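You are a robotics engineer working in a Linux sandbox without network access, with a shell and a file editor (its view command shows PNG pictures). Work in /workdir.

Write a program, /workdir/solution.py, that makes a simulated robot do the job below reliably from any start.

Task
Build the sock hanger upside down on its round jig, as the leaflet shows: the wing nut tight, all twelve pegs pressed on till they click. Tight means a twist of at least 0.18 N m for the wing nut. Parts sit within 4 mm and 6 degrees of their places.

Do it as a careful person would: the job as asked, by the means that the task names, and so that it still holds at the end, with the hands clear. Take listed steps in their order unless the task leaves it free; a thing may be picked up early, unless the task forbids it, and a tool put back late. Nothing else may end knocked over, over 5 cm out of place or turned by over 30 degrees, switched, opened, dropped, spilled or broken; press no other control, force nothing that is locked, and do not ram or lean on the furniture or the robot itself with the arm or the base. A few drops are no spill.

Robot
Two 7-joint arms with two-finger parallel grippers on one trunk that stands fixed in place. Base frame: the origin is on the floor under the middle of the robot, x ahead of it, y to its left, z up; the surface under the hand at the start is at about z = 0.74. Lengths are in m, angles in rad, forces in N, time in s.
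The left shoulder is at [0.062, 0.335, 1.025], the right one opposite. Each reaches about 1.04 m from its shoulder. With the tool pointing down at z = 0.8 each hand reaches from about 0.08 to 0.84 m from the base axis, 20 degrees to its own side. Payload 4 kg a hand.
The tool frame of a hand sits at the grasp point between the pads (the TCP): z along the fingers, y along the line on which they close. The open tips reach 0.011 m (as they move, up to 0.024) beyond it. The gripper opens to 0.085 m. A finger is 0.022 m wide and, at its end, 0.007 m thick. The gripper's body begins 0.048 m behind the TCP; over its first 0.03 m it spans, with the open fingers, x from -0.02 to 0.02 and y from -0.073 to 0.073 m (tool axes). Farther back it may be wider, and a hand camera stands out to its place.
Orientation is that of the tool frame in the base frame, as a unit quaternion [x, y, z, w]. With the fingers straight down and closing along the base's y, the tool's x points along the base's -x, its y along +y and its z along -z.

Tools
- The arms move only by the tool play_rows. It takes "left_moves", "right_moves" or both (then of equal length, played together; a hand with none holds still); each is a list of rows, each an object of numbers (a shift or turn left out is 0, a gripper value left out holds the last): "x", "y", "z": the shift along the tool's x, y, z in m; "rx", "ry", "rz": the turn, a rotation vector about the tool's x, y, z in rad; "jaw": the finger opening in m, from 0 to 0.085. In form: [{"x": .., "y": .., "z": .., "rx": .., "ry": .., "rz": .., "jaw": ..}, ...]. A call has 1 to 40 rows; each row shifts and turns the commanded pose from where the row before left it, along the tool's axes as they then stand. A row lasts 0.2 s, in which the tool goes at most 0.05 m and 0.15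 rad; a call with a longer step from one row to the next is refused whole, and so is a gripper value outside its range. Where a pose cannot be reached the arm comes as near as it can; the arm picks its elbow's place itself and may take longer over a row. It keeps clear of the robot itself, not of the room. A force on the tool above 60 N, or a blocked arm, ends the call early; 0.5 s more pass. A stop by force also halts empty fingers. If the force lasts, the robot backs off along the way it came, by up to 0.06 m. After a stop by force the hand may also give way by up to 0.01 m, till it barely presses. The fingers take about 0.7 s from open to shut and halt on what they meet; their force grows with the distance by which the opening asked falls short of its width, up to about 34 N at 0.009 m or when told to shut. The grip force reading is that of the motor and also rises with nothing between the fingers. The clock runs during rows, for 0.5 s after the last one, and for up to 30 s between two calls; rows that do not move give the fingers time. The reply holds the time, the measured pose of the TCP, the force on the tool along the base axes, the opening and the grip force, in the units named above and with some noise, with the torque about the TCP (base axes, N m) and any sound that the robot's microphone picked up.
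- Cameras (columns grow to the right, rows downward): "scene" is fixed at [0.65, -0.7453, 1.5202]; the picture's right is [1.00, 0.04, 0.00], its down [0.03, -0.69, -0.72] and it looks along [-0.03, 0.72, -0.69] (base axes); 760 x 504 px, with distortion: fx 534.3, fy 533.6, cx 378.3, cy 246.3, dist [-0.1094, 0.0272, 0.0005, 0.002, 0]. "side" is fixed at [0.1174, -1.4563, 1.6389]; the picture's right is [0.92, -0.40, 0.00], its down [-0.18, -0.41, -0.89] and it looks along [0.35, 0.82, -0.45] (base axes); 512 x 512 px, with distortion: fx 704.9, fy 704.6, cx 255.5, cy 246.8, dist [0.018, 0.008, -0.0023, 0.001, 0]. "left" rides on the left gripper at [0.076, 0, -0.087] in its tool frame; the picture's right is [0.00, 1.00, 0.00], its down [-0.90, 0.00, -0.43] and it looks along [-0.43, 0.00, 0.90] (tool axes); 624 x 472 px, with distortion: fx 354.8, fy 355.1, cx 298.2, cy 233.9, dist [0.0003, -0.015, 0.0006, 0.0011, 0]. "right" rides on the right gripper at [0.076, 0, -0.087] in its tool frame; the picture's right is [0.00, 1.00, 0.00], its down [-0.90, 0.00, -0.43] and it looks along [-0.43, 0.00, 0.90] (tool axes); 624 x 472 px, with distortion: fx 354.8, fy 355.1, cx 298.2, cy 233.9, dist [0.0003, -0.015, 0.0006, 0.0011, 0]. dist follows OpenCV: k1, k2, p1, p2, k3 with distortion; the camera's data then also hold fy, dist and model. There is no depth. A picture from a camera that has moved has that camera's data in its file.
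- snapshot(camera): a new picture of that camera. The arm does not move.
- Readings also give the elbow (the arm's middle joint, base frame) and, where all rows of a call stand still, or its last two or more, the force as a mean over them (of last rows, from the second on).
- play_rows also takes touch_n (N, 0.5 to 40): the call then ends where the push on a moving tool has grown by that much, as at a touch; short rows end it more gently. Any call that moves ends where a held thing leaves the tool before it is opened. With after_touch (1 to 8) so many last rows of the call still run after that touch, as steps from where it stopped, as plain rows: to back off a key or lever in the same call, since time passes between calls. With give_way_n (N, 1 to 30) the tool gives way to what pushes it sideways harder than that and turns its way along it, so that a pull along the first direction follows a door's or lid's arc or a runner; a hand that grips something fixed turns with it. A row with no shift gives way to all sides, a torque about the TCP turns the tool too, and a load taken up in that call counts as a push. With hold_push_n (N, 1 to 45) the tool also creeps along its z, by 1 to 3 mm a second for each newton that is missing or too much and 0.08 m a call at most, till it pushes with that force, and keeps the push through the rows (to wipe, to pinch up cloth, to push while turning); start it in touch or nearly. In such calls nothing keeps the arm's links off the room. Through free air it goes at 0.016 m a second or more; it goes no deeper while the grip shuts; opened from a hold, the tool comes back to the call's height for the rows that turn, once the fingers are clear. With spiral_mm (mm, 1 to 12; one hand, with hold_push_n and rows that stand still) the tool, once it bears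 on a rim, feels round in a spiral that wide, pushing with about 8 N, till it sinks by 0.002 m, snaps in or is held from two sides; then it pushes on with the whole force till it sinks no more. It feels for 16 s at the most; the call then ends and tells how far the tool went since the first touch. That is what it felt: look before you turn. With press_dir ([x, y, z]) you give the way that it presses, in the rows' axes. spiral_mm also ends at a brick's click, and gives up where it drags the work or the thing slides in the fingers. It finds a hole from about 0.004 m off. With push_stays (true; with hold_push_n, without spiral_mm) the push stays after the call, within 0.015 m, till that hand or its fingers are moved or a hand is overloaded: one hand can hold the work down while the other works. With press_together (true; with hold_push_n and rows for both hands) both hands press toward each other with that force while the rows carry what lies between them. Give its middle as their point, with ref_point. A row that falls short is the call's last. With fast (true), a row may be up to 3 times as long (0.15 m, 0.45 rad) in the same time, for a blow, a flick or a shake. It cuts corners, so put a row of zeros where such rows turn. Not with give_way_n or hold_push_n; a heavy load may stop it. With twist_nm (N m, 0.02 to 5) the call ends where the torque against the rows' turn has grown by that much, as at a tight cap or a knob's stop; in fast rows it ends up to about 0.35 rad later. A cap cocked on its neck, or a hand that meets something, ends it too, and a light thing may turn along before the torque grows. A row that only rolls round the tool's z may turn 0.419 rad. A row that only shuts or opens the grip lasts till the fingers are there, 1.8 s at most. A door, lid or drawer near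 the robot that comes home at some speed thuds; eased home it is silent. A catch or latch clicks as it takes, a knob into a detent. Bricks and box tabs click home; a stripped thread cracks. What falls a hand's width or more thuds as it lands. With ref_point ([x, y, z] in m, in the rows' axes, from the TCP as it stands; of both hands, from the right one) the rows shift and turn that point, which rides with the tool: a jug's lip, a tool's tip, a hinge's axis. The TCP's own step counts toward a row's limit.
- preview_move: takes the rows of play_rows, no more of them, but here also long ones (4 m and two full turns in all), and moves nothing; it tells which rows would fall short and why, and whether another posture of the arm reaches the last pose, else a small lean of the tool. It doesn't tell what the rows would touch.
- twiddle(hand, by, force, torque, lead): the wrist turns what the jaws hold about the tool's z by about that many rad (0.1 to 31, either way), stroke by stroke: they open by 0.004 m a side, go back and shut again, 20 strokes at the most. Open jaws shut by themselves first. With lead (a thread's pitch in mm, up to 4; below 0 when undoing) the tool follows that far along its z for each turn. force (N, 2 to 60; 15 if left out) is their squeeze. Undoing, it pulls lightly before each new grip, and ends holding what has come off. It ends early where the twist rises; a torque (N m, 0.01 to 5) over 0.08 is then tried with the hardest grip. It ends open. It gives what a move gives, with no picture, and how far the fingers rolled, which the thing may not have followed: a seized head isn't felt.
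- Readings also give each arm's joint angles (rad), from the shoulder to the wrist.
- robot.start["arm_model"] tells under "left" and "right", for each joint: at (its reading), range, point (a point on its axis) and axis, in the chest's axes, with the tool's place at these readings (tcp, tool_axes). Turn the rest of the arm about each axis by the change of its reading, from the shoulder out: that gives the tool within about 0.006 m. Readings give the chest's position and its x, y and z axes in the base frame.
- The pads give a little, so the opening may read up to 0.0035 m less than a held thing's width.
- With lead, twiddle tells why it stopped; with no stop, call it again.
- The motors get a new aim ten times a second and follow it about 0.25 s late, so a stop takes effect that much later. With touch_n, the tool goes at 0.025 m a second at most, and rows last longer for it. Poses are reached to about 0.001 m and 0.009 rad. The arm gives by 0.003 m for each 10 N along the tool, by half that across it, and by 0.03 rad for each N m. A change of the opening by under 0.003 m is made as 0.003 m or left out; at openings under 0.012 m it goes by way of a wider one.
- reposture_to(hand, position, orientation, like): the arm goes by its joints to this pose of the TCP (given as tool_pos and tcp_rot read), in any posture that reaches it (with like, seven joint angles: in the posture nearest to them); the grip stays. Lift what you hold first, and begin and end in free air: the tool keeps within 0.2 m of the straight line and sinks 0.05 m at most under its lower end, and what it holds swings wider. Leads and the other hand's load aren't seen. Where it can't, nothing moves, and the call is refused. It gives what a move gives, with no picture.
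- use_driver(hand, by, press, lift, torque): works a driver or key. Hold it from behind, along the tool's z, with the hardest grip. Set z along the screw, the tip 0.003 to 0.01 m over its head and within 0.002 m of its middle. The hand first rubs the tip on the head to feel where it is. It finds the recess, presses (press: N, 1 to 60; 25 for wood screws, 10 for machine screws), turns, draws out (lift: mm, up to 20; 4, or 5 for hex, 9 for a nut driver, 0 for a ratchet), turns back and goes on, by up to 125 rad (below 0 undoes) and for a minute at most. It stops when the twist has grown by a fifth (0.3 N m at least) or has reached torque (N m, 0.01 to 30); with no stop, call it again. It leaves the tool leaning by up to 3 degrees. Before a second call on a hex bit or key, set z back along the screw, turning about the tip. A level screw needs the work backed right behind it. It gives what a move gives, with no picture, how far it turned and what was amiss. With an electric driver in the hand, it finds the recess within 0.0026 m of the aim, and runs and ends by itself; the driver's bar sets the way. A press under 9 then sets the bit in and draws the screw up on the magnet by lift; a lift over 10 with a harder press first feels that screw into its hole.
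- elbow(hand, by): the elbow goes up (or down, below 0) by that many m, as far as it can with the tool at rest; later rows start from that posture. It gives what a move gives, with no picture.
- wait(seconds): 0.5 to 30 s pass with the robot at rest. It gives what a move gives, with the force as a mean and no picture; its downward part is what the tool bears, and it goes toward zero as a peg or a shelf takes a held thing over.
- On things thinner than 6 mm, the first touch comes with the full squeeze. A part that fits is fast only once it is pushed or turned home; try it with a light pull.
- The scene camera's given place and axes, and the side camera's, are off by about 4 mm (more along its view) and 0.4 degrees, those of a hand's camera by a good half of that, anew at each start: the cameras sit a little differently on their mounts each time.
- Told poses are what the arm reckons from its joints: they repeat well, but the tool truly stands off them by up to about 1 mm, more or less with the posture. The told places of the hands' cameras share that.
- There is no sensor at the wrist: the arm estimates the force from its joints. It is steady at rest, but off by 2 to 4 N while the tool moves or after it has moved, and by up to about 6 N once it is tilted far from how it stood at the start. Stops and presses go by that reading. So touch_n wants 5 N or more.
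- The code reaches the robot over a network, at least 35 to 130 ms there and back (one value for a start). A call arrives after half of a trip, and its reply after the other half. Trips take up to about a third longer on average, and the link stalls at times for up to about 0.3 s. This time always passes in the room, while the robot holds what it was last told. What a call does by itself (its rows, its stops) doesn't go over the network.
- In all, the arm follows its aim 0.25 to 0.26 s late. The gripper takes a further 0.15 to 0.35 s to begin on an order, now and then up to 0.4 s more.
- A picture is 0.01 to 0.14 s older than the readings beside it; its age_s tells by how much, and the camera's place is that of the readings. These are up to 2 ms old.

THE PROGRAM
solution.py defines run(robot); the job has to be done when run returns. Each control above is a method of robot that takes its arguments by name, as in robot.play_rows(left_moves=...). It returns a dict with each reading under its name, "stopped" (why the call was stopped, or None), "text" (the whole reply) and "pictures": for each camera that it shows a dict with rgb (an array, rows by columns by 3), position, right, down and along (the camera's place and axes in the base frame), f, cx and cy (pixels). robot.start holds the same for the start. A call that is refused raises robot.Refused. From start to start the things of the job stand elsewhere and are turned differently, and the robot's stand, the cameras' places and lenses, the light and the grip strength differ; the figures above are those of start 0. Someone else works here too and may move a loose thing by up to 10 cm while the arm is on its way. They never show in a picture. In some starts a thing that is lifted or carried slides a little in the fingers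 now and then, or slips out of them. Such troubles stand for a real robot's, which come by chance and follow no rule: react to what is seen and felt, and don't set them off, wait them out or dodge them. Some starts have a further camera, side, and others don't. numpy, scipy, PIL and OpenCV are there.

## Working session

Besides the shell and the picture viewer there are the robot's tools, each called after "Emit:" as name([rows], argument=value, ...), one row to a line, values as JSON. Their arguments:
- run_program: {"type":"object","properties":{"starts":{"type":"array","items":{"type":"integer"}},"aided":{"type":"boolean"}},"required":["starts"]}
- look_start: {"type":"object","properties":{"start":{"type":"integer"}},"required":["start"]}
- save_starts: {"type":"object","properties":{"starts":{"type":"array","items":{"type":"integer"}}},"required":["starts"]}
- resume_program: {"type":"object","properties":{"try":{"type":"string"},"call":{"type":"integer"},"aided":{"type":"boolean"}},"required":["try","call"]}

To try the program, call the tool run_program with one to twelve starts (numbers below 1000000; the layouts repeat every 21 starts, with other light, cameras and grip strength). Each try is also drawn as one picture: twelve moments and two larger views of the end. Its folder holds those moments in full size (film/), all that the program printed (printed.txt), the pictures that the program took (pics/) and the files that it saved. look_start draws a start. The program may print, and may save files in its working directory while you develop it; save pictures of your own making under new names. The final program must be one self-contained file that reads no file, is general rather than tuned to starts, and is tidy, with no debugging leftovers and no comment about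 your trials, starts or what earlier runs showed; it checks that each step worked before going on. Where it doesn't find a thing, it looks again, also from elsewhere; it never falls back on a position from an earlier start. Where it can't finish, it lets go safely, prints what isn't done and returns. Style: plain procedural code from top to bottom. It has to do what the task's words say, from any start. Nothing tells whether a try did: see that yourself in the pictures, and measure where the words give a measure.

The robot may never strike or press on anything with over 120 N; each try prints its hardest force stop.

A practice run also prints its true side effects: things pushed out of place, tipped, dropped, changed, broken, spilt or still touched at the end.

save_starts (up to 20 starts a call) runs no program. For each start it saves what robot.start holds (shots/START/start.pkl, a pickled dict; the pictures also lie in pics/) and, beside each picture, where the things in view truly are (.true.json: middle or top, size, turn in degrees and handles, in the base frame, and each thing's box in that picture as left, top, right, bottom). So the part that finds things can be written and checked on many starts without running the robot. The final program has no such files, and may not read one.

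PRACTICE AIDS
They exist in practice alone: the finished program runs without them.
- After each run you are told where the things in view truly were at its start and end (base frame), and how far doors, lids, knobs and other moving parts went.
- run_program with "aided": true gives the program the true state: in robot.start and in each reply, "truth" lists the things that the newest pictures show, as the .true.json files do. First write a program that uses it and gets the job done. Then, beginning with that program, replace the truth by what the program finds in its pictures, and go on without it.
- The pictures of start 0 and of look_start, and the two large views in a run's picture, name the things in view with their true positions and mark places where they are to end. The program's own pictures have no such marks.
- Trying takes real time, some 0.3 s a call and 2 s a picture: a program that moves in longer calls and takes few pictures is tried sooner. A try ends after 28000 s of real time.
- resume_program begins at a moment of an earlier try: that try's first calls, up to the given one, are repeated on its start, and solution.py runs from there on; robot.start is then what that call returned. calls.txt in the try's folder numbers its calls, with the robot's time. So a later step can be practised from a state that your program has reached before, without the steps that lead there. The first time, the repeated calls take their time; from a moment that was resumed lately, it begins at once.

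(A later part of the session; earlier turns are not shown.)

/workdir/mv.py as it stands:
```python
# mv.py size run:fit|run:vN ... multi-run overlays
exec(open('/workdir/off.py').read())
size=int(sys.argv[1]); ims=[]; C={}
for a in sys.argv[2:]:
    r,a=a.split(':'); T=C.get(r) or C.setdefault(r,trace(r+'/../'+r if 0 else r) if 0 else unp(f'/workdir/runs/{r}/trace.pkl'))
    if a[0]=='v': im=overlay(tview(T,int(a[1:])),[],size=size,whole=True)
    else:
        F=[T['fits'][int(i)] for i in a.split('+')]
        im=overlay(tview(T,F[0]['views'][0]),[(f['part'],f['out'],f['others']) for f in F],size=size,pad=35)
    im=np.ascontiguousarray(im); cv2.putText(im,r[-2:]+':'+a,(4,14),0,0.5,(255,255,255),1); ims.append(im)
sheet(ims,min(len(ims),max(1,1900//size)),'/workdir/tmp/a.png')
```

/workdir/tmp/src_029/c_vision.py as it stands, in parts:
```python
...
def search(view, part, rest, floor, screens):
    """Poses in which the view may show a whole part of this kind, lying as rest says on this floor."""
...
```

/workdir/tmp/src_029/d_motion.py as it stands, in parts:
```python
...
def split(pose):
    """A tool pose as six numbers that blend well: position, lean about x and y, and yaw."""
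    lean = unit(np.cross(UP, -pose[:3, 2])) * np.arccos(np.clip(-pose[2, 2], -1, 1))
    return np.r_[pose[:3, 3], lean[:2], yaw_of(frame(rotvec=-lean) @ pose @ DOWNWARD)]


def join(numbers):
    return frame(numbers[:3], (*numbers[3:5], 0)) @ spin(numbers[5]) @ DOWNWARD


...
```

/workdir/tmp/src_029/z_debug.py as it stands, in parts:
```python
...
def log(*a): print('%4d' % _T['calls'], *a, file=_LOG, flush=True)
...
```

View /workdir/runs/029_start45/film.png

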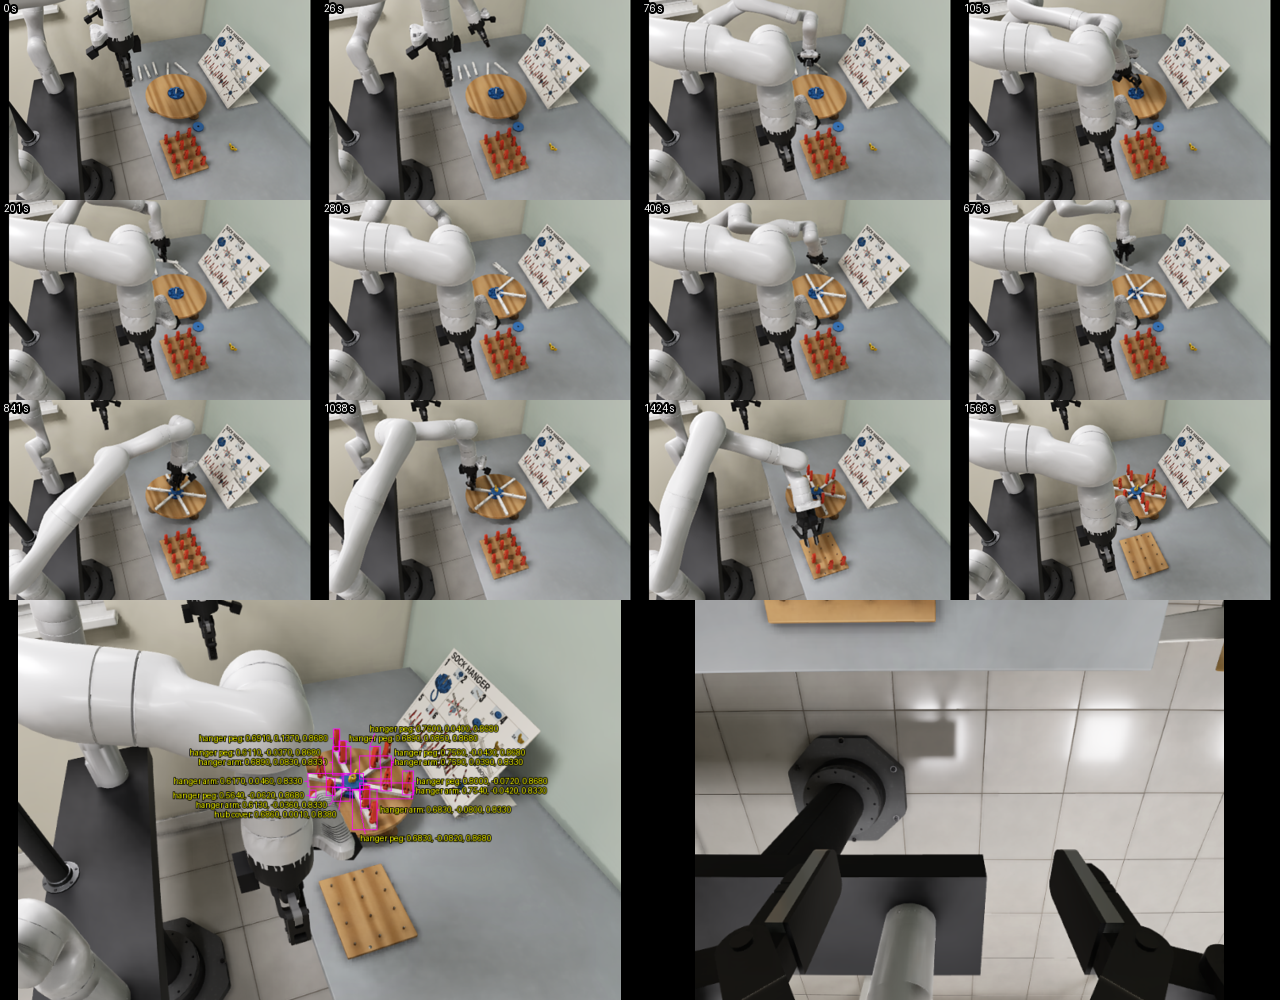

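```bash
cd /workdir; cat lg.py; python lg.py 029_start45 30 52 -f | cut -c1-220; python lg.py 029_start45 126 222 -f | cut -c1-220 | grep -v 'snap '
```

```text
# lg.py run from to [-f]: compact log
import sys,glob,re
f=glob.glob(f'/workdir/runs/{sys.argv[1]}/log.txt')[0]; a,b=int(sys.argv[2]),int(sys.argv[3])
for l in open(f):
    m=re.match(r'\s*(\d+) ',l)
    if not m or not a<=int(m.group(1))<=b: continue
    if '-f' in sys.argv and 'fit#' in l: continue
    l=re.sub(r' j7 \S+ t \S+ W\d+','',l); l=re.sub(r"[\[\]{}',]",'',l); l=re.sub(r' +',' ',l).strip()
    l=l.replace('play ','').replace('touch_n: ','T').replace('share ','s').replace('wing nut','nut').replace('-0. ','0 ').replace('. ',' ')
    if ' fit#' in l and '-d' not in sys.argv: l=re.sub(r' d .* s',' s',l)
    if '-m' not in sys.argv: l=re.sub(r' Mz \S+','',l)
    print(l[:230])
31 l 3 737 262.2 801.7 69.8 15.2 -0.1 F -0.4 0.1 -1.1 w 31.7
32 l 3 741 268.2 772 69.9 14.6 -0.1 F -0.5 -0.9 0.3 w 31.7 T14
33 l 3 741.3 269.2 768.2 70 15.2 -0.1 F -1.2 0.4 -0.8 w 31.7
34 l 1 741.4 269.2 768.4 70 15.2 -0.1 F -1.2 0.5 -0.8 w 13.2
35 l 5 741.2 270 786.5 69.7 14.7 0.4 F -1.2 -0.3 -0.6 w 13.2
35 > line_up left arm
36 l 40 740.5 268.7 834.9 -82.7 4.7 11 F -0.1 -1.3 -0.3 w 0.0 stopped in row 31 (left hand): the held thing left the tool; the commanded pose is now the measured one
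36 > note_loss
36 > let_go left
37 l 1 740.4 268.5 834.5 -82.7 4.8 11.1 F 0.1 -1.3 -0.3 w 31.9
38 l 3 734.2 270.5 864.7 -82.7 4.8 11.1 F -0.7 0.9 1.2 w 31.9
38 lined False
38 > look_over left
39 l 30 682.7 70.9 951.6 92.4 -22.2 0 F 0.2 -1.6 -0.4 w 85.1
40 hub v14 685.2 -1.2 29.9 s 9
41 l 24 623.7 -38 950.7 -148 -22.1 -0.2 F -0.8 0.5 0.1 w 85.1
42 hub v15 685.5 -0.6 30.1 s 9
42 > fetch left
42 > hunt left arm
43 l 11 664.7 204.5 879.2 175.1 -21.7 -24.9 F 0.4 1.4 0.3 w 85.1
45 l 9 712.6 271.5 908.7 174.8 -5.1 0.1 F 0.7 0.3 0.4 w 85.1
47 l 9 677.4 347.7 879.5 174.7 -21.9 24.8 F 0.6 -1.0 2.7 w 85.1
48 scan v16 arm True missing 0 W187
49 l 12 743.8 198.3 879.8 175.2 -22.1 -24.7 F 0.5 0.2 -0.2 w 85.1
51 l 9 788.6 266.6 909.2 174.9 -5.4 -0.4 F -0.2 -0.5 0.6 w 85.1
126 l 1 685 67.9 849 90.2 -5 -0.3 F 0.3 -0.4 1.0 w 31.9
127 l 3 684.9 69.4 879.5 90.2 -5 -0.2 F -0.8 -1.3 0.4 w 31.9
127 > is_in_place left arm
128 hub v44 686 -1.6 30.2 0.3 0 0.6 s 9989
128 in place True
128 > fetch left
128 > pick_up left arm
129 l 18 772.9 287.6 816.4 150.8 -44.8 -0.7 F 0.8 -1.4 1.6 w 14.1
131 l 3 780.2 283 805.8 151.5 -45.1 0.2 F -1.0 0.1 3.3 w 14.1
132 l 3 800.4 271.2 783.6 151.6 -45.1 0.4 F -0.5 0.4 1.9 w 14.1 T14
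133 l 3 802.5 269.7 781.8 151 -45 -0.3 F -0.1 0.0 1.5 w 14.1
134 l 1 802.5 269.7 781.8 151 -45 -0.3 F -0.1 0.0 1.4 w 0.0
134 > note_loss
134 > let_go left
135 l 1 802.5 269.7 781.8 151 -45 -0.3 F -0.1 0.0 1.3 w 14.1
136 l 3 783.7 279.8 803.1 151.1 -45 -0.4 F 0.3 1.3 -0.6 w 14.1
136 > hunt left arm
137 l 22 727.4 198.4 879.5 -144.6 -21.7 -24.8 F -0.9 1.2 -0.5 w 85.1
139 l 9 780.1 254.9 909.8 -144.9 -5.3 0.1 F 0.5 -1.1 -1.2 w 85.1
141 l 9 703.7 289.7 879.1 -144.2 -21.9 25.1 F -0.9 -1.0 1.0 w 85.1
142 scan v46 arm True missing 0 W545
142 loose (a 833 268 740 105 0.68) (a 819 264 741 -74 0.77)
142 > pick_up left arm
143 l 17 758.4 294.1 801.9 151.4 -60 0.1 F -1.0 0.0 1.8 w 14.1
145 l 3 770.4 288.4 794.4 151.4 -60 0.1 F -0.3 0.1 2.4 w 14.1
146 l 3 795.3 274.1 779.5 151.3 -60 0 F 0.3 0.4 3.4 w 14.1 T14
147 l 3 797.3 273.5 778.4 151.3 -60 0 F -0.1 1.5 3.9 w 14.1
148 l 1 797.2 273.5 778.3 151.3 -60 0 F 0.1 1.4 3.8 w 0.0
148 > note_loss
148 > let_go left
149 l 1 797.2 273.5 778.3 151.3 -60 0 F -0.1 1.7 3.8 w 14.1
150 l 3 774.6 286 792.5 151.2 -60.1 -0.4 F 0.3 -0.1 2.4 w 14.1
150 > hunt left arm
151 l 13 698 270.5 880.4 135.9 -21.9 -24.8 F -0.1 -0.4 2.6 w 84.7
153 l 9 776.6 292.1 909.3 135.4 -5.1 -0.3 F 0.7 -1.3 -0.4 w 84.7
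155 l 9 738.8 357 878.8 135.7 -22.1 25.1 F -1.3 -1.0 2.5 w 84.7
156 scan v50 arm True missing 0 W623
156 loose (a 833 268 740 105 0.68) (a 819 263 741 -74 0.73)
156 > pick_up left arm
157 l 25 794.6 236.7 826 -133.5 -30.1 -0.1 F -0.3 0.9 0.9 w 14.7
159 l 3 799.7 242.1 812.6 -133.5 -30.1 -0.1 F 0.5 1.6 -0.1 w 14.7
160 l 3 811.6 253 787.1 -134 -29.5 0.1 F -0.4 0.6 1.0 w 14.7 T14
161 l 3 812.5 255.3 783.9 -133.6 -30.1 -0.2 F -2.3 -0.2 -0.1 w 14.7
162 l 1 812.5 255.3 783.9 -133.6 -30.1 -0.2 F -2.3 -0.2 0.1 w 0.0
162 > note_loss
162 > let_go left
163 l 1 812.6 255.2 783.4 -133.6 -30.1 -0.2 F -1.0 0.2 -0.7 w 14.7
164 l 3 802 243.9 809.2 -133.6 -29.9 -0.2 F -1.0 2.1 0.5 w 14.7
164 > hunt left arm
165 l 12 736.3 190.6 878.9 174.5 -22.3 -25.1 F -0.7 1.3 -0.9 w 85.1
167 l 9 785.6 258.8 909.1 174.1 -5 -0.1 F -0.9 0.3 -1.2 w 85.1
169 l 9 750.1 334.1 879 174.5 -21.9 25.3 F 1.3 0.4 2.2 w 85.1
170 scan v54 arm True missing 0 W691
170 loose (a 833 268 740 105 0.68) (a 819 263 741 -74 0.77)
170 > pick_up left arm
171 l 9 785.5 270.3 826.6 166.4 -30.3 -0.2 F 0.2 -0.8 0.7 w 15.2
173 l 3 792.1 268.4 813.2 166.7 -29.8 0.4 F 0.5 -0.1 -0.4 w 15.2
174 l 3 808.9 263.2 787.4 166.3 -29.7 -0.2 F 0.0 -1.4 1.9 w 15.2 T14
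175 l 3 809.7 263.4 783.1 166.3 -30.4 -0.2 F 0.6 0.4 2.5 w 15.2
176 l 1 809.8 263.3 783.6 166.3 -30.4 -0.2 F 0.4 -0.1 3.3 w 0.0
176 > note_loss
176 > let_go left
177 l 1 809.7 263.4 783.4 166.3 -30.4 -0.2 F 0.5 0.1 2.4 w 14.7
178 l 3 794.9 267 809.4 166.3 -30.4 -0.2 F 0.7 0.2 0.6 w 14.7
178 > hunt left arm
179 l 18 727.9 195.3 880.4 -145.2 -22 -25 F -0.6 -0.8 -1.4 w 85.1
181 l 9 779.9 249.5 908.6 -144.9 -5.1 0.2 F 0.0 1.4 0.8 w 85.1
183 l 9 711.4 283.5 878.5 -144.9 -22 25.1 F 0.4 -1.0 2.0 w 85.1
184 scan v58 arm True missing 0 W753
184 loose (a 833 268 740 105 0.68) (a 820 263 741 -74 0.7)
184 > pick_up left arm
185 l 14 752.4 277.2 802.1 166.5 -60 0.3 F 0.4 0.3 2.0 w 14.7
187 l 3 766 274.3 794.3 166.5 -60 0.3 F 0.2 0.0 1.6 w 14.7
188 l 3 792.4 266.5 780 165.7 -60 -0.7 F -1.7 -0.2 1.2 w 14.7 T14
189 l 3 796.5 265.9 777.4 166.6 -59.8 0.3 F -0.7 -1.1 2.6 w 14.7
190 l 1 796.5 266 777.4 166.6 -59.8 0.3 F -0.7 -0.9 2.4 w 0.0
190 > note_loss
190 > let_go left
191 l 1 796.5 266 777.4 166.6 -59.8 0.3 F -0.7 -1.1 2.5 w 14.7
192 l 3 771.5 271.9 793.3 166.6 -60 0.2 F 0.0 0.3 2.3 w 14.7
192 > hunt left arm
193 l 14 696.8 263.3 879.3 135.1 -22.1 -25 F 1.4 -2.6 0.5 w 85.1
195 l 9 776.3 285.2 909.1 134.8 -4.8 0.1 F -1.0 0.5 -0.4 w 85.1
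197 l 9 738.8 350.6 878.3 135.3 -22.1 25.2 F 0.8 -1.2 -0.2 w 85.1
198 scan v62 arm True missing 0 W811
198 loose (a 833 268 740 105 0.68) (a 819 262 741 -74 0.66)
198 > pick_up left arm
199 l 16 768 273 816.3 166.4 -45 0 F 0.8 1.7 2.3 w 14.7
201 l 3 779 270.7 805.6 166.4 -45 0 F -0.9 -0.8 1.0 w 14.7
202 l 3 800.4 264.8 783.9 165.9 -45 -0.1 F -0.9 0.0 3.7 w 14.7 T14
203 l 3 803.1 264 781.6 166.4 -45 -0.2 F -0.1 0.4 4.0 w 14.7
204 l 1 803 264 781.4 166.4 -45 -0.2 F 0.0 0.3 4.0 w 0.0
204 > note_loss
204 > let_go left
205 l 1 803 264 781.5 166.4 -45 -0.2 F -0.1 0.4 4.1 w 14.7
206 l 3 782.7 268.5 802.8 166.4 -45 -0.2 F -0.2 -0.4 2.6 w 14.7
206 > hunt left arm
207 l 12 727.6 199.8 879.1 174.9 -22 -24.6 F -1.3 0.8 -1.0 w 85.1
209 l 9 774.8 266.8 909.4 175.1 -4.9 0 F -0.1 -0.2 -1.5 w 85.1
211 l 9 740.1 342.7 879.1 175 -22.2 25.2 F -0.3 0.2 0.9 w 85.1
212 scan v66 arm True missing 0 W875
212 loose (a 833 268 740 105 0.68) (a 820 262 741 -74 0.75)
212 > pick_up left arm
213 l 19 797.9 237.9 820.6 -133.7 -30.4 0.1 F -0.2 1.9 0.2 w 13.2
215 l 3 802 243.6 808.2 -133.8 -29.6 -0.1 F -1.1 -1.2 1.0 w 13.2
216 l 3 814.1 255 780.7 -133.4 -30.2 0 F -1.4 0.5 -0.6 w 13.2 T14
217 l 3 815.1 255.5 778.4 -133.9 -30.1 0 F -0.7 1.8 0.3 w 13.2
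218 l 1 815.2 255.5 778.5 -133.8 -30.1 0 F -0.8 1.9 0.3 w 5.5
219 l 5 815.1 256 796.2 -133.8 -30.1 0 F 0.4 -0.2 -0.5 w 5.5
219 > put_down left arm
220 l 6 721.1 310.7 813.7 -133.5 -29.7 0.1 F 0.7 0.4 1.2 w 5.5
221 l 3 722.4 311.1 793.4 -133.7 -30.1 0 F -0.7 0.7 -0.9 w 5.5
222 l 3 722.2 310.9 778.7 -133.6 -30.2 -0.1 F -1.6 0.9 1.5 w 5.5 T14
222 > let_go left
```

```bash
cd /workdir; cat tmp/t37.py; python tmp/t37.py 029
```

```text
import sys,glob,re,numpy as np
for f in sorted(sum((glob.glob(f'/workdir/runs/{a}*/log.txt') for a in sys.argv[1:]),[])):
    L=open(f).read().split('\n'); i1=[i for i,l in enumerate(L) if '> straighten' in l][0]; i0=max(i for i,l in enumerate(L[:i1]) if '> let_go' in l)
    out=[]; tail=False
    for l in L[i0:i1]:
        m=re.search(r'play r (\d+) \[(.*?)\].* Mz (\S+) w (\S+) j7 (\S+)',l)
        if not m: continue
        if 'twist_nm' in l:
            tail='stopped' in l; out.append(('STOP(%.2f) '%(float(m.group(5))-j) if tail else '')+m.group(3))
        elif tail and float(m.group(4))<25: out.append('%s(%.2f)'%(m.group(3),float(m.group(5))-j))
        j=float(m.group(5))
    print(f.split('/')[-2][4:],' '.join(out))
start15 0.0 0.15 0.0 -0.04 0.02 -0.02 0.03 0.05 0.01 0.22 0.13 -0.08 STOP(-1.16) -0.18 -0.15(0.38)
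start21 -0.01 0.02 -0.05 0.11 0.1 -0.05 0.14 0.06 0.11 0.26 0.04 0.18 STOP(-1.14) 0.1 -0.07(0.39)
start35 0.0 0.03 STOP(-2.50) 0.03 0.11(0.00) 0.06 0.04 -0.07 0.06 0.11 0.03 0.02 0.05 -0.11 STOP(-0.72) 0.01 -0.16(0.39)
start38 0.17 STOP(-1.71) 0.21 0.02(0.00) 0.18 0.15 STOP(-1.00) 0.04 0.12(0.00) 0.0 -0.09 0.02 0.05 STOP(-2.82) 0.02 0.13(0.38)
start39 0.12 -0.01 -0.01 0.08 0.21 0.08 0.05 0.15 0.15 0.11 0.18 0.14 STOP(-0.96) 0.16 0.0(0.39)
start44 0.07 0.11 0.06 0.08 -0.04 0.0 0.0 0.1 0.12 -0.01 0.08 0.16 STOP(-1.06) -0.05 0.0(0.39)
start45 0.05 0.13 -0.14 0.01 0.04 0.03 0.12 0.01 0.04 0.06 0.06 0.08 STOP(-1.24) 0.03 -0.08(0.38)
start46 0.14 0.1 -0.07 0.09 -0.02 0.12 0.15 -0.01 -0.15 -0.03 -0.05 0.11 STOP(-1.33) 0.18 -0.02(0.38)
start47 0.17 0.14 0.04 0.08 0.06 0.15 0.17 0.1 0.3 0.12 0.13 0.08 STOP(-1.25) -0.22 0.09(0.38)
start48 0.18 0.15 0.06 -0.05 0.13 -0.01 0.02 -0.09 -0.04 0.06 0.12 -0.05 STOP(-0.34) 0.09 0.09(0.40)
start49 0.15 -0.05 0.03 0.26 0.04 -0.16 0.25 -0.01 -0.03 -0.17 STOP(-0.47) 0.03 0.07(0.39)
start8 0.06 0.07 -0.11 -0.01 -0.04 -0.06 -0.03 0.01 -0.14 -0.02 -0.02 0.07 STOP(-1.03) -0.01 -0.12(0.38)
```

```bash
cd /workdir; cat > tmp/t40.py <<'E'
import sys,glob,re,numpy as np
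for f in sorted(sum((glob.glob(f'/workdir/runs/{a}*/log.txt') for a in sys.argv[1:]),[])):
    L=open(f).read().split('\n'); i1=[i for i,l in enumerate(L) if '> straighten' in l]; i0=max(i for i,l in enumerate(L[:i1[0]]) if '> let_go' in l)
    out=[]; tail=False; j=0; hz=float(re.findall(r'hub \[\s*\S+\s+\S+\s+(\S+)',''.join(L))[-1]); nud=0
    for l in L[i0:i1[-1]]:
        if '> straighten' in l: out.append('|S|')
        m=re.search(r'wing nut\s+\[\s*(\S+)\s+(\S+)\s+(\S+).*share (\S+)',l)
        if m: z=float(m.group(3))-hz-20.2
        m=re.search(r'play r (\d+) \[(.*?)\].* Mz (\S+) w (\S+) j7 (\S+)',l)
        if not m: continue
        if 'twist_nm' in l:
            tail='stopped' in l
            if tail: out.append('STOP(z%.1f %.2f) '%(z,float(m.group(5))-j)+m.group(3))
            else: out.append('.')
        elif tail and float(m.group(4))<25 and abs(float(m.group(5))-j)>0.02: out.append('%s(%.2f)'%(m.group(3),float(m.group(5))-j))
        else: tail=False
        j=float(m.group(5))
    print(f.split('/')[-2][4:],' '.join(out).replace('. ','.'))
E
python tmp/t40.py 029; python tmp/t40.py 027; python mv.py 640 029_start45:v46 029_start45:v47 029_start45:v48 029_start45:v45
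```

```text
start15 ............STOP(z1.3 -1.16) -0.18 -0.15(0.38) |S| STOP(z-0.4 -0.40) 0.1 0.29(-0.08) 0.16(-0.10) 0.29(-0.09) 0.35(-0.10) 0.36(-0.10) 0.41(-0.09) 0.48(-0.10)
start21 ............STOP(z0.3 -1.14) 0.1 -0.07(0.39) |S| STOP(z-0.8 -0.19) -0.11 0.0(-0.09) 0.12(-0.09) 0.18(-0.10) 0.14(-0.09) 0.3(-0.10) 0.4(-0.10) 0.32(-0.09) 0.33(-0.10) 0.34(-0.10) 0.46(-0.10) 0.54(-0.09)
start35 ..STOP(z7.0 -2.50) 0.03 .........STOP(z2.1 -0.72) 0.01 -0.16(0.39) |S| STOP(z0.2 -0.46) -0.15 0.12(-0.09) 0.49(-0.09) 0.34(-0.09) 0.17(-0.10) 0.19(-0.10) 0.18(-0.10) 0.11(-0.10) -0.01(-0.10) 0.18(-0.09) 0.35(-0.09) 0.41(-0.10) STOP(z0.2 -0.39) 0.09 0.55(-0.08) 0.53(-0.10)
start38 .STOP(z7.3 -1.71) 0.21 ..STOP(z6.2 -1.00) 0.04 ....STOP(z4.0 -2.82) 0.02 0.13(0.38) |S| ...STOP(z1.1 -0.94) 0.17 0.59(-0.09) 0.51(-0.10)
start39 ............STOP(z1.1 -0.96) 0.16 0.0(0.39) |S| STOP(z-0.8 -1.22) -0.18 0.11(-0.09) 0.45(-0.09) 0.5(-0.10) 0.45(-0.10) 0.57(-0.09) 0.63(-0.10)
start44 ............STOP(z0.9 -1.06) -0.05 0.0(0.39) |S| STOP(z-0.6 -0.58) 0.0 0.21(-0.09) 0.27(-0.10) 0.18(-0.10) 0.3(-0.10) 0.33(-0.10) 0.28(-0.10) 0.37(-0.10) 0.51(-0.10) 0.58(-0.10)
start45 ............STOP(z1.3 -1.24) 0.03 -0.08(0.38) |S| STOP(z-0.4 -0.39) 0.08 0.35(-0.09) 0.34(-0.10) 0.25(-0.10) 0.3(-0.10) 0.39(-0.10) 0.31(-0.10) 0.42(-0.10) 0.48(-0.10)
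start46 ............STOP(z2.6 -1.33) 0.18 -0.02(0.38) |S| STOP(z0.3 -0.58) 0.01 0.2(-0.09) 0.43(-0.09) 0.49(-0.10)
start47 ............STOP(z1.6 -1.25) -0.22 0.09(0.38) |S| STOP(z0.4 -0.41) 0.15 0.59(-0.08) 0.58(-0.09)
start48 ............STOP(z-0.1 -0.34) 0.09 0.09(0.40) |S| STOP(z-0.5 -1.23) -0.04 0.0(-0.09) 0.4(-0.09) 0.57(-0.10)
start49 ..........STOP(z1.2 -0.47) 0.03 0.07(0.39) |S| .STOP(z0.8 -2.22) 0.04 -0.02(-0.10) 0.06(-0.10) 0.0(-0.10) 0.09(-0.10) 0.02(-0.09) 0.06(-0.10) -0.04(-0.10) 0.08(-0.09) 0.04(-0.10) -0.14(-0.10) 0.12(-0.10) STOP(z-0.1 -1.10) -0.04 0.1(-0.09) 0.24(-0.09) 0.28(-0.10) 0.31(-0.09) 0.39(-0.10) 0.34(-0.10)
start8 ............STOP(z0.9 -1.03) -0.01 -0.12(0.38) |S| STOP(z-0.6 -0.74) 0.08 0.15(-0.08) 0.32(-0.10) 0.39(-0.10) 0.46(-0.10)
start1 ............STOP(z-1.5 -1.31) -0.04 0.2(-0.09) 0.37(-0.10) 0.31(-0.10) 0.44(-0.10) 0.5(-0.10)
start15 ....STOP(z4.3 -0.76) 0.05 0.02(-0.10) -0.04(-0.10) -0.08(-0.10) -0.02(-0.10) 0.06(-0.10) 0.09(-0.10) -0.07(-0.09) -0.04(-0.10) -0.04(-0.11) 0.04(-0.09) -0.06(-0.10) .......STOP(z0.2 -1.08) 0.1 0.58(-0.09) 0.51(-0.10)
start21 ............STOP(z0.2 -0.79) 0.13 0.26(-0.09) 0.32(-0.10) 0.36(-0.10) 0.25(-0.10) 0.22(-0.10) 0.35(-0.10) 0.48(-0.09) 0.53(-0.10)
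start35 ............STOP(z2.5 -0.87) -0.02 0.43(-0.08) 0.34(-0.10) 0.44(-0.09) 0.56(-0.09)
start36 .....STOP(z4.5 -0.98) 0.02 0.06(-0.09) -0.06(-0.10) -0.01(-0.10) 0.02(-0.10) -0.04(-0.10) -0.04(-0.10) -0.01(-0.10) -0.06(-0.10) -0.2(-0.10) -0.2(-0.10) -0.1(-0.10) ......STOP(z0.2 -1.34) -0.11 -0.07(-0.09) 0.26(-0.09) 0.3(-0.10)
start37 ............STOP(z0.9 -0.90) 0.05 0.32(-0.09) 0.35(-0.10) 0.44(-0.10)
start38 ............STOP(z2.7 -0.47) -0.07 0.15(-0.09) 0.12(-0.09) 0.23(-0.09) 0.31(-0.10) 0.36(-0.09) 0.48(-0.10) 0.39(-0.10) 0.38(-0.09) 0.43(-0.10) 0.42(-0.10)
start39 ............STOP(z2.3 -1.17) 0.1 0.25(-0.09) 0.38(-0.09) 0.4(-0.10) 0.43(-0.10) 0.63(-0.09) 0.43(-0.10) 0.68(-0.10) 0.69(-0.10)
start40 ............STOP(z0.8 -0.89) 0.03 0.19(-0.09) 0.39(-0.09) 0.48(-0.10) 0.53(-0.10) 0.6(-0.10)
start42 ............STOP(z1.2 -1.21) 0.12 0.36(-0.09) 0.29(-0.10) 0.39(-0.09) 0.37(-0.10) 0.4(-0.10) 0.42(-0.10)
start43 ............STOP(z1.1 -1.43) -0.2 0.1(-0.09) 0.1(-0.09)
start8 ............STOP(z1.4 -1.17) 0.04 0.22(-0.09) 0.16(-0.10) 0.22(-0.10) 0.24(-0.09) 0.41(-0.10) 0.46(-0.10)
```

View /workdir/tmp/a.png

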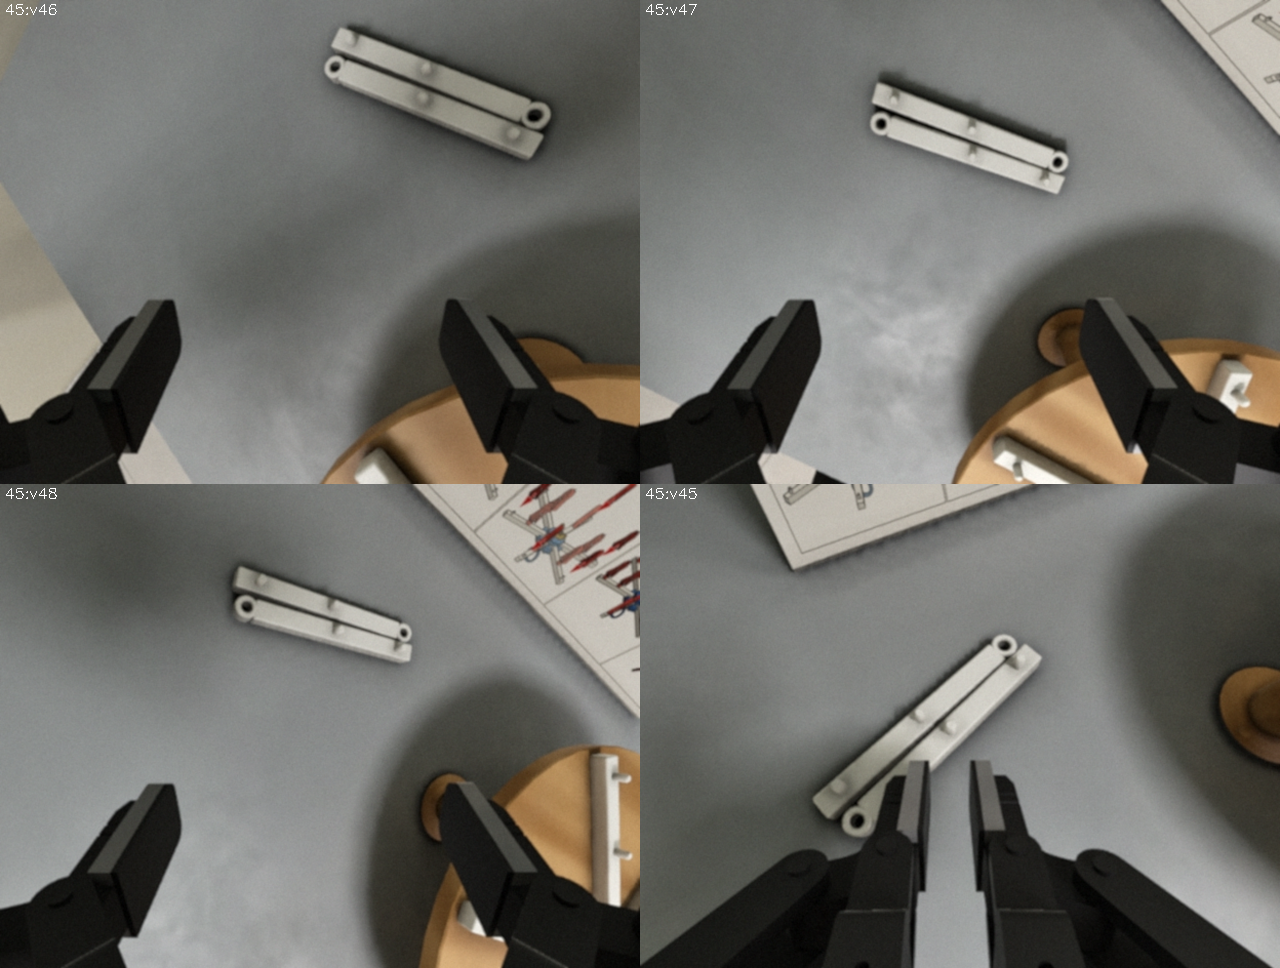

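```bash
cd /workdir; python lg.py 029_start21 196 246 | cut -c1-170; echo; python lg.py 029_start47 190 226 | cut -c1-170
```

```text
196 r 1 684.8 -0.5 856.2 -149.7 -9.7 -0.1 F 1.4 1.1 -0.8 w 72.5
197 r 3 680.5 -3 886.8 -149.7 -9.7 -0.1 F 0.8 1.6 -1.0 w 72.5
197 > is_in_place right cover
198 hub v62 685.3 -0.2 29.8 0.1 0.5 0.4 -0.4 -0.7 0.1 s 8999978
198 fit#67 v62 cover 685.8 -0.3 834.3 89.1 -0.2 -0.1 s0.61
198 in place True
198 > fill
198 > fetch right
198 > pick_up right nut
199 r 19 797.5 -197.9 819.3 133.8 -29.8 0 F 2.7 1.6 -1.1 w 16.8
200 fit#68 v63 nut 834.5 -235.1 740.3 133.8 0 0 s0.81
201 r 3 803.4 -202.9 807.3 133.7 -30 0 F 2.6 0.7 -1.1 w 16.8
202 r 3 814.8 -214.4 781.2 134.2 -30.1 0 F 2.7 1.0 -1.0 w 16.8 T14
203 r 3 815.8 -215.3 777.6 133.6 -30 0 F 2.3 1.3 -0.5 w 16.8
204 r 1 815.8 -215.3 777.6 133.7 -30 0 F 2.2 1.4 -0.5 w 4.8
205 r 5 815.5 -215.9 795.6 133.6 -30 0 F 3.5 1.1 -1.6 w 4.8
205 > put_down right nut
206 r 27 806.6 -234.5 821.7 153.6 -22.4 4.7 F 2.6 1.1 -1.4 w 0.0 stopped in row 5 (right hand): the held thing left the tool; the commanded pose is now the measured one
206 > note_loss
206 > let_go right
207 r 1 806.6 -234.5 821.7 153.6 -22.4 4.7 F 2.5 1.2 -1.4 w 16.8
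208 r 3 797.6 -227.2 849.7 153.6 -22.4 4.7 F 2.4 2.0 -0.4 w 16.8
208 > hunt right nut
209 r 9 709.7 -257.6 879.2 147.3 -22.2 -24.8 F 1.6 1.2 -2.7 w 85.2
211 r 9 776.9 -220.7 908.5 147.4 -4.7 -0.3 F 0.8 0.8 -1.1 w 85.2
213 r 9 721.7 -170.6 878.8 147.1 -22 25.2 F 1.8 0.7 -0.6 w 85.2
214 scan v64 nut True missing 0 W639
214 loose (w/95 788 -189 739 -84 0.72)
214 > pick_up right nut
215 r 22 770.7 -218.4 821.2 51.1 15.1 0.2 F -0.3 0.3 -1.3 w 26.0
216 fit#69 v67 nut 796.3 -187.3 749.6 -83.9 -17.7 96.3 s0.69
217 r 3 773.4 -215.9 807.8 51.1 15.1 0.2 F 1.4 1.4 -1.6 w 26.0
218 r 3 778.3 -210.9 776.5 51.2 14.9 -0.3 F 2.0 1.3 -1.0 w 26.0 T14
219 r 3 779.5 -209.2 773.7 51.2 14.9 -0.3 F 0.9 1.3 -0.5 w 26.0
220 r 1 779.5 -209.2 773.8 51.2 14.9 -0.3 F 0.9 1.3 -0.4 w 13.2
221 r 5 778.5 -209.1 791.2 51 15.1 0.4 F 1.0 1.1 -0.7 w 12.7
221 > put_down right nut
222 r 40 760 -266.6 821.5 -156.6 -9.7 4.2 F 1.3 1.4 -1.0 w 0.0 stopped in row 22 (right hand): the held thing left the tool; the commanded pose is now the measured one
222 > note_loss
222 > let_go right
223 r 1 760.1 -266.9 821.4 -156.7 -9.7 4.2 F 2.4 1.3 -1.1 w 26.0
224 r 3 754.3 -266.5 851 -156.7 -9.8 4.3 F 2.0 0.8 -1.5 w 26.0
224 > hunt right nut
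225 r 15 662.7 -286 878.7 145.4 -21.9 -24.9 F 3.0 0.9 -1.5 w 85.2
227 r 9 737.3 -251.7 909.1 145.2 -4.9 -0.1 F 1.7 0.7 -1.0 w 85.2
229 r 9 720.6 -179.5 878.7 144.9 -22.2 25 F 2.1 -0.2 -0.3 w 85.2
230 scan v68 nut True missing 0 W698
231 r 12 712.2 -304.9 879.1 143.3 -21.9 -24.9 F 1.3 1.5 -2.2 w 85.2
233 r 9 782.5 -272.8 908.8 143.2 -4.7 -0.4 F 0.4 1.6 -1.9 w 85.2
235 r 9 731.3 -217.2 878.9 143.1 -22.1 25.3 F 2.2 1.2 -1.0 w 85.2
236 scan v71 nut True missing 0 W729
236 loose (w 811 -288 740 126 0.86)
236 > pick_up right nut
237 r 12 796.6 -281.8 815.1 156.4 -15 -0.2 F 2.9 0.8 -1.3 w 30.7
238 fit#70 v74 nut 810.6 -288.1 740.4 126.7 0 0 s0.70
239 r 3 800.2 -283.6 800.8 156.9 -15 -0.2 F 1.2 0.8 -1.3 w 30.7
240 r 3 808.3 -286.8 771.5 156.6 -15.1 0.2 F 1.8 1.3 -0.4 w 30.7 T14
241 r 3 808.9 -288 767.8 156.6 -15.1 0.2 F 2.1 1.4 -0.6 w 30.7
242 r 1 808.9 -288 767.8 156.6 -15.1 0.2 F 2.1 1.4 -0.5 w 16.8
243 r 5 808.6 -287.4 785.4 156.5 -14.8 -0.3 F 2.1 0.9 -1.2 w 16.8
243 > put_down right nut
244 r 5 743.5 -319.5 804.5 156.6 -15.2 0.1 F 1.3 1.5 -1.2 w 16.8
245 r 3 744.1 -319.6 782.8 156.6 -15.2 0.1 F 1.7 1.8 -0.4 w 16.8
246 r 3 744.6 -320 768 156.1 -14.9 -0.3 F 1.0 1.9 2.1 w 16.8 T14
246 > let_go right

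190 fit#56 v60 cover held 686.7 0.8 862.5 90.7 0.1 -0.3 s0.90
190 hub v60 686.1 0.6 30 -0.4 -1.1 -0.2 0.3 -0.1 -1.7 s 6988900
190 lined True 0.7 28.1 0.9
191 r 3 685.4 0.7 858.1 -150.2 -9.7 0.3 F -1.5 0.9 2.9 w 52.4 T14
192 fit#57 v61 cover held 686.2 0.9 835.1 89.7 -0.1 -0.2 s0.60
192 fit#58 v61 cover held 686.9 1.3 837 89.8 -1.9 -3.3 s0.67
192 fit#59 v61 cover held 686.9 1.2 839.6 89.7 1.4 2.3 s0.65
192 fit#60 v61 cover held 686.2 0.8 837.5 90 4.7 8.1 s0.61
192 fit#61 v61 cover held 686.8 1.2 839.5 89.7 1.6 2.6 s0.63
192 fit#62 v61 cover held 686.9 1.3 837 89.8 -1.9 -3.4 s0.67
192 fit#63 v61 cover held 686.9 1.2 839.8 89.7 1.1 1.9 s0.63
192 hub v61 686.6 0.9 30.3 -0.4 -1.9 -0.7 0.1 -1 0.4 s 9988955
192 > let_go right
193 r 1 685.4 0.6 856 -150.2 -9.7 0.3 F -1.6 1.3 0.7 w 72.5
194 r 3 681.3 -2.4 886.5 -150.2 -9.7 0.3 F -1.3 0.4 0.2 w 72.5
194 > is_in_place right cover
195 hub v62 686.4 0.6 30.3 -0.8 -1.8 -0.6 0.1 -0.9 1.2 s 9999988
195 fit#64 v62 cover 686.5 1.1 835.1 90.3 0.2 0 s0.67
195 in place True
195 > fill
195 > fetch right
195 > pick_up right nut
196 r 15 753.6 -328.5 816.7 140.7 0.1 0.3 F -2.5 0.7 0.1 w 36.4
197 fit#65 v63 nut 754.1 -328.5 741 141.1 0 0 s0.84
198 r 3 753.7 -328.4 801.8 141.2 -0.1 0.2 F -0.8 0.2 0.1 w 36.4
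199 r 3 753.3 -328.2 770.5 141.2 -0.1 0.2 F -1.2 0.9 -0.5 w 36.4 T14
200 r 3 754.4 -328.9 766.4 140.8 0 -0.4 F -1.1 -0.4 -0.3 w 36.4
201 r 1 754.5 -328.8 766.7 140.8 0 -0.4 F -1.0 -0.3 0.0 w 18.0
202 r 5 754.6 -328.5 784.8 140.8 0.1 0 F -1.2 1.7 0.3 w 18.0
202 > line_up right nut
203 r 23 754.4 -329 801.6 -61.8 0.1 0.1 F -1.8 0.9 -0.6 w 18.0
204 r 14 684.3 0.1 908.6 -62 0 0.3 F -1.7 0.5 0.2 w 17.5
205 fit#66 v64 nut held 684.5 -0.9 883.1 -62.5 0 0.6 s0.49
205 fit#67 v64 nut held 685.4 -2.4 880.7 -63.5 -0.7 0.4 s0.55
205 fit#68 v64 nut held 685.4 -2.3 880.8 -63.4 -1 0.4 s0.53
205 fit#69 v64 nut held 685.5 -2.7 880.4 -63.2 -1.4 0.3 s0.51
205 fit#70 v64 nut held 685.5 -2.4 880.7 -63.3 -1.2 0.3 s0.55
205 fit#71 v64 nut held 685.2 -2 881.1 -63.4 -0.4 0.5 s0.55
205 fit#72 v64 nut held 685.4 -2.2 880.8 -63.4 -0.6 0.5 s0.54
205 hub v64 685.8 0.6 30.3 -0.9 -1.5 -0.6 -0.2 -0.9 0.4 s 89909095
206 r 5 685.3 1.6 887.3 -61.8 -0.1 -0.5 F -1.4 -2.4 -0.1 w 17.5
207 fit#73 v65 nut held 685.4 0.1 861.7 -63 0.2 0.4 s0.47
207 fit#74 v65 nut held 685.9 -0.8 860.2 -63.2 -0.3 0.2 s0.49
207 fit#75 v65 nut held 685.8 -0.6 860.4 -63.3 0.4 0.3 s0.52
207 fit#76 v65 nut held 686.4 -1.9 859.1 -63.2 -1.6 0.2 s0.55
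207 fit#77 v65 nut held 686.2 -1.7 859.4 -63.2 -1.2 0.2 s0.52
207 fit#78 v65 nut held 685.7 -0.5 860.6 -63.3 0.7 0.3 s0.52
207 fit#79 v65 nut held 685.5 0 861.2 -63.3 0.9 0.3 s0.51
207 hub v65 685.7 0.3 30.2 -0.9 -1.5 -0.6 -0.2 -0.9 0.5 s 89809095
207 lined False 0.3 10.6 0.8
207 > give_back right
207 > put_down right nut
208 r 12 745.8 -318.6 892.6 -61.7 0.2 -1.1 F -1.7 0.8 0.1 w 17.5
209 r 5 745.8 -317.5 781 -61.7 -0.2 -0.8 F -2.0 1.1 -0.9 w 17.5
210 r 3 746.2 -318.1 766.3 -62.1 0.3 -0.9 F -2.1 -0.1 2.2 w 17.5 T14
210 > let_go right
211 r 1 746.5 -318 765.1 -62.1 0.3 -0.9 F -1.4 0.2 -0.6 w 35.5
212 r 3 746.3 -317.5 795.7 -62.1 0.3 -0.7 F -0.3 1.1 0.6 w 35.5
212 > note_loss nut
212 > look_over right
213 r 28 625.5 37.5 952.6 147.9 -21.5 0 F -2.3 0.1 -0.6 w 84.8
214 hub v66 686.1 0.1 30.3 -0.7 -1.5 -0.4 0 0 0.4 s 98799994
215 r 24 683 -70.7 952.3 -92 -21.9 0.4 F -0.2 -0.1 -1.3 w 84.8
216 hub v67 685.5 0.7 30.4 -1.1 -1.5 -0.6 -0.3 0.1 0.5 s 89179983
216 > fetch right
216 > hunt right nut
217 r 24 645.7 -332.3 880.1 141 -21.7 -24.8 F -3.0 0.7 -0.2 w 84.8
219 r 9 724.8 -303.9 908.7 140.8 -5.2 0.1 F -2.2 0.8 0.1 w 84.8
221 r 9 727.4 -224.3 879.6 140.6 -21.8 25 F -2.8 -0.6 0.0 w 84.8
222 scan v68 nut True missing 0 W693
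222 loose (w 748 -319 741 111 0.85)
222 > pick_up right nut
223 r 13 746.9 -319.4 816.6 110.6 -0.4 0 F -1.2 0.9 0.1 w 36.0
224 fit#80 v71 nut 747.3 -319.9 740.9 110.8 0 0 s0.87
225 r 3 747.4 -318.9 802.4 110.6 0.1 0.1 F -1.4 1.5 -0.5 w 36.0
226 r 3 747.1 -320.2 770 111.1 0.1 0.1 F -0.8 0.2 0.7 w 36.0 T14
```

```bash
cd /workdir; cat tmp/drop.py; python tmp/t33.py 029 | tail -20
```

```text
_RATES = {'arm': 0.15, 'cover': 0.3, 'wing nut': 0.5, 'peg': 0.25}; _MOST = {'arm': 1, 'cover': 1, 'wing nut': 1, 'peg': 3}
_carry = carry; _D = {}
def carry(job, hand, goal):
    global move
    load = hand['load']
    if 'rng' not in _D: _D['rng'] = np.random.default_rng(int(job['robot'].start['pictures']['scene']['rgb'].sum()))
    key = load['part']['name']
    if _D['rng'].random() < _RATES[key] / 2 and _D.get(key, 0) < _MOST[key]:
        _D[key] = _D.get(key, 0) + 1; keep = move
        def move(job, hand, *poses, **k):
            global move
            move = keep
            rows = rows_through(hand['pose'], poses); n = int(_D['rng'].uniform(0, 1) * max(len(rows) - 4, 1))
            rows[n]['jaw'] = load['opening']; play(job, hand, rows[:n + 4]); log('DROP', key, t6(hand['pose'])); print('DROP', key, _T['calls'], end='; ')
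            return set_jaw(job, hand, 0.0)
        try: return _carry(job, hand, goal)
        finally: move = keep
    return _carry(job, hand, goal)
029_start15 Fpre med/max 18 24 first dz -12.4 fails []
029_start21 Fpre med/max 19 24 first dz -12.4 fails []
029_start35 Fpre med/max 18 25 first dz -12.1 fails []
029_start38 Fpre med/max 15 26 first dz -12.2 fails []
029_start39 Fpre med/max 13 27 first dz -11.8 fails []
029_start44 Fpre med/max 17 24 first dz -12.1 fails []
029_start45 Fpre med/max 18 25 first dz -11.8 fails []
029_start46 Fpre med/max 18 24 first dz -12.2 fails []
029_start47 Fpre med/max 15 26 first dz -12.0 fails []
029_start48 Fpre med/max 15 26 first dz -12.6 fails []
029_start49 Fpre med/max 19 24 first dz -12.3 fails []
029_start8 Fpre med/max 16 25 first dz -11.9 fails []
-15 72 Fu/Fz [-1.  6. 17.] Fv/Fz [-10.   2.  10.] du [-0.9 -0.3  0.5] dpitch [-0.6 -0.2  0. ] N/step [5.9 6.4 7.5]
-25 36 Fu/Fz [ 3.  9. 16.] Fv/Fz [-9.  1. 10.] du [-0.9 -0.3  0.3] dpitch [-0.5 -0.3  0. ] N/step [4.4 5.1 6.2]
-32 32 Fu/Fz [ 2.  9. 19.] Fv/Fz [-12.  -0.  11.] du [-0.7 -0.2  0.4] dpitch [-0.5 -0.3  0. ] N/step [4.  4.6 5.3]
-38 4 Fu/Fz [5. 7. 9.] Fv/Fz [-3.  8. 10.] du [-0.5 -0.   0.1] dpitch [-0.4 -0.3 -0.1] N/step [4.5 5.1 6.1]
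```

```bash
cd /workdir; cat dev.py | head -30; ls runs/029_start47 | head -50; cat > tmp/t41.py <<'E'
import sys,glob; sys.path.insert(0,'/workdir')
exec(open('/workdir/dev.py').read())
E
sed -n 1,40p mv.py
```

```text
from eng import *
from tools_view import shots, sheet, load
from scipy.optimize import least_squares
def camframe(c):
    T=np.eye(4); R=np.array([c['right'],c['down'],c['along']]).T
    u,_,vt=np.linalg.svd(R); T[:3,:3]=u@vt; T[:3,3]=c['position']; return T
def toolframe(r,h):
    T=np.eye(4); T[:3,:3]=Rot.from_quat(r[h+'_tcp_rot']).as_matrix(); T[:3,3]=r[h+'_tool_pos']; return T
def mkview(c):
    return dict(cam=camframe(c),told=camframe(c),K=np.array([[c['f'],0,c['cx']],[0,c['fy'],c['cy']],[0,0,1]]),dist=np.array(c['dist'],float),rgb=cv2.GaussianBlur(c['rgb'].astype(np.float32),(0,0),0.6),raw=c['rgb'])
def draw(view,pts_list,s=3,pad=15,box=None):
    P=np.concatenate(pts_list)
    x0,y0=np.maximum(P.min(0)-pad,0).astype(int); x1,y1=np.minimum(P.max(0)+pad,view['raw'].shape[1::-1]).astype(int)
    if box: x0,y0,x1,y1=box
    im=cv2.resize(view['raw'][y0:y1,x0:x1],None,fx=s,fy=s,interpolation=cv2.INTER_CUBIC)
    for pts,col in zip(pts_list,[(0,255,0),(255,0,255),(0,255,255),(255,255,0)]*20):
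        for p in pts:
            q=(p-[x0,y0]+0.5)*s-0.5
            cv2.circle(im,tuple(np.round(q*16).astype(int)),14,col,-1,cv2.LINE_AA,4)
    return im
a=np.radians(25.5)
MOUNT=np.array([[0,-np.cos(a),-np.sin(a),0.0755],[1,0,0,0],[0,-np.sin(a),np.cos(a),-0.0872],[0,0,0,1]])
def turn(pts,deg):
    a=np.radians(deg); return np.array(pts,float)@np.array([[np.cos(a),np.sin(a)],[-np.sin(a),np.cos(a)]])
def ring(o,z): return [(x,y,z) for x,y in list(o)+[o[0]]]
def pts_on(body,e):
    c=body['corners']; a,b=c[e['pairs'][:,0]],c[e['pairs'][:,1]]; return a+(b-a)*e['share'][:,None]
def ba(p0,sig,items,widths,verbose=True):
    """p0: dict name->array; sig: prior sigma; items(p)-> list of (view,cam,body,pose,others,colour,outline)"""
    names=list(p0); sizes=[np.size(p0[n]) for n in names]; idx=np.cumsum([0]+sizes)
calls.txt
film
film.png
job_0006_hub.pkl
job_0014_hunt.pkl
job_0014_survey.pkl
job_0019_hub.pkl
job_0027_hunt.pkl
job_0027_survey.pkl
job_0035_fetch.pkl
job_0052_fetch.pkl
job_0069_fetch.pkl
job_0088_fetch.pkl
job_0112_hunt.pkl
job_0119_fetch.pkl
job_0148_fetch.pkl
job_0160_fill.pkl
job_0176_hunt.pkl
job_0183_fetch.pkl
job_0195_fill.pkl
job_0202_fetch.pkl
job_0222_hunt.pkl
job_0229_fetch.pkl
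job_0432_straighten_arms.pkl
job_0443_fill.pkl
job_0471_straighten_arms.pkl
job_0478_fetch.pkl
job_0498_fetch.pkl
job_0521_fetch.pkl
job_0545_fetch.pkl
job_0565_fetch.pkl
job_0588_fetch.pkl
job_0602_fill.pkl
job_0609_fetch.pkl
job_0628_fetch.pkl
job_0651_fetch.pkl
job_0672_fetch.pkl
job_0693_fetch.pkl
job_0713_fetch.pkl
job_0725_fill.pkl
log.txt
pics
printed.txt
solution.py
trace.pkl
# mv.py size run:fit|run:vN ... multi-run overlays
exec(open('/workdir/off.py').read())
size=int(sys.argv[1]); ims=[]; C={}
for a in sys.argv[2:]:
    r,a=a.split(':'); T=C.get(r) or C.setdefault(r,trace(r+'/../'+r if 0 else r) if 0 else unp(f'/workdir/runs/{r}/trace.pkl'))
    if a[0]=='v': im=overlay(tview(T,int(a[1:])),[],size=size,whole=True)
    else:
        F=[T['fits'][int(i)] for i in a.split('+')]
        im=overlay(tview(T,F[0]['views'][0]),[(f['part'],f['out'],f['others']) for f in F],size=size,pad=35)
    im=np.ascontiguousarray(im); cv2.putText(im,r[-2:]+':'+a,(4,14),0,0.5,(255,255,255),1); ims.append(im)
sheet(ims,min(len(ims),max(1,1900//size)),'/workdir/tmp/a.png')
```

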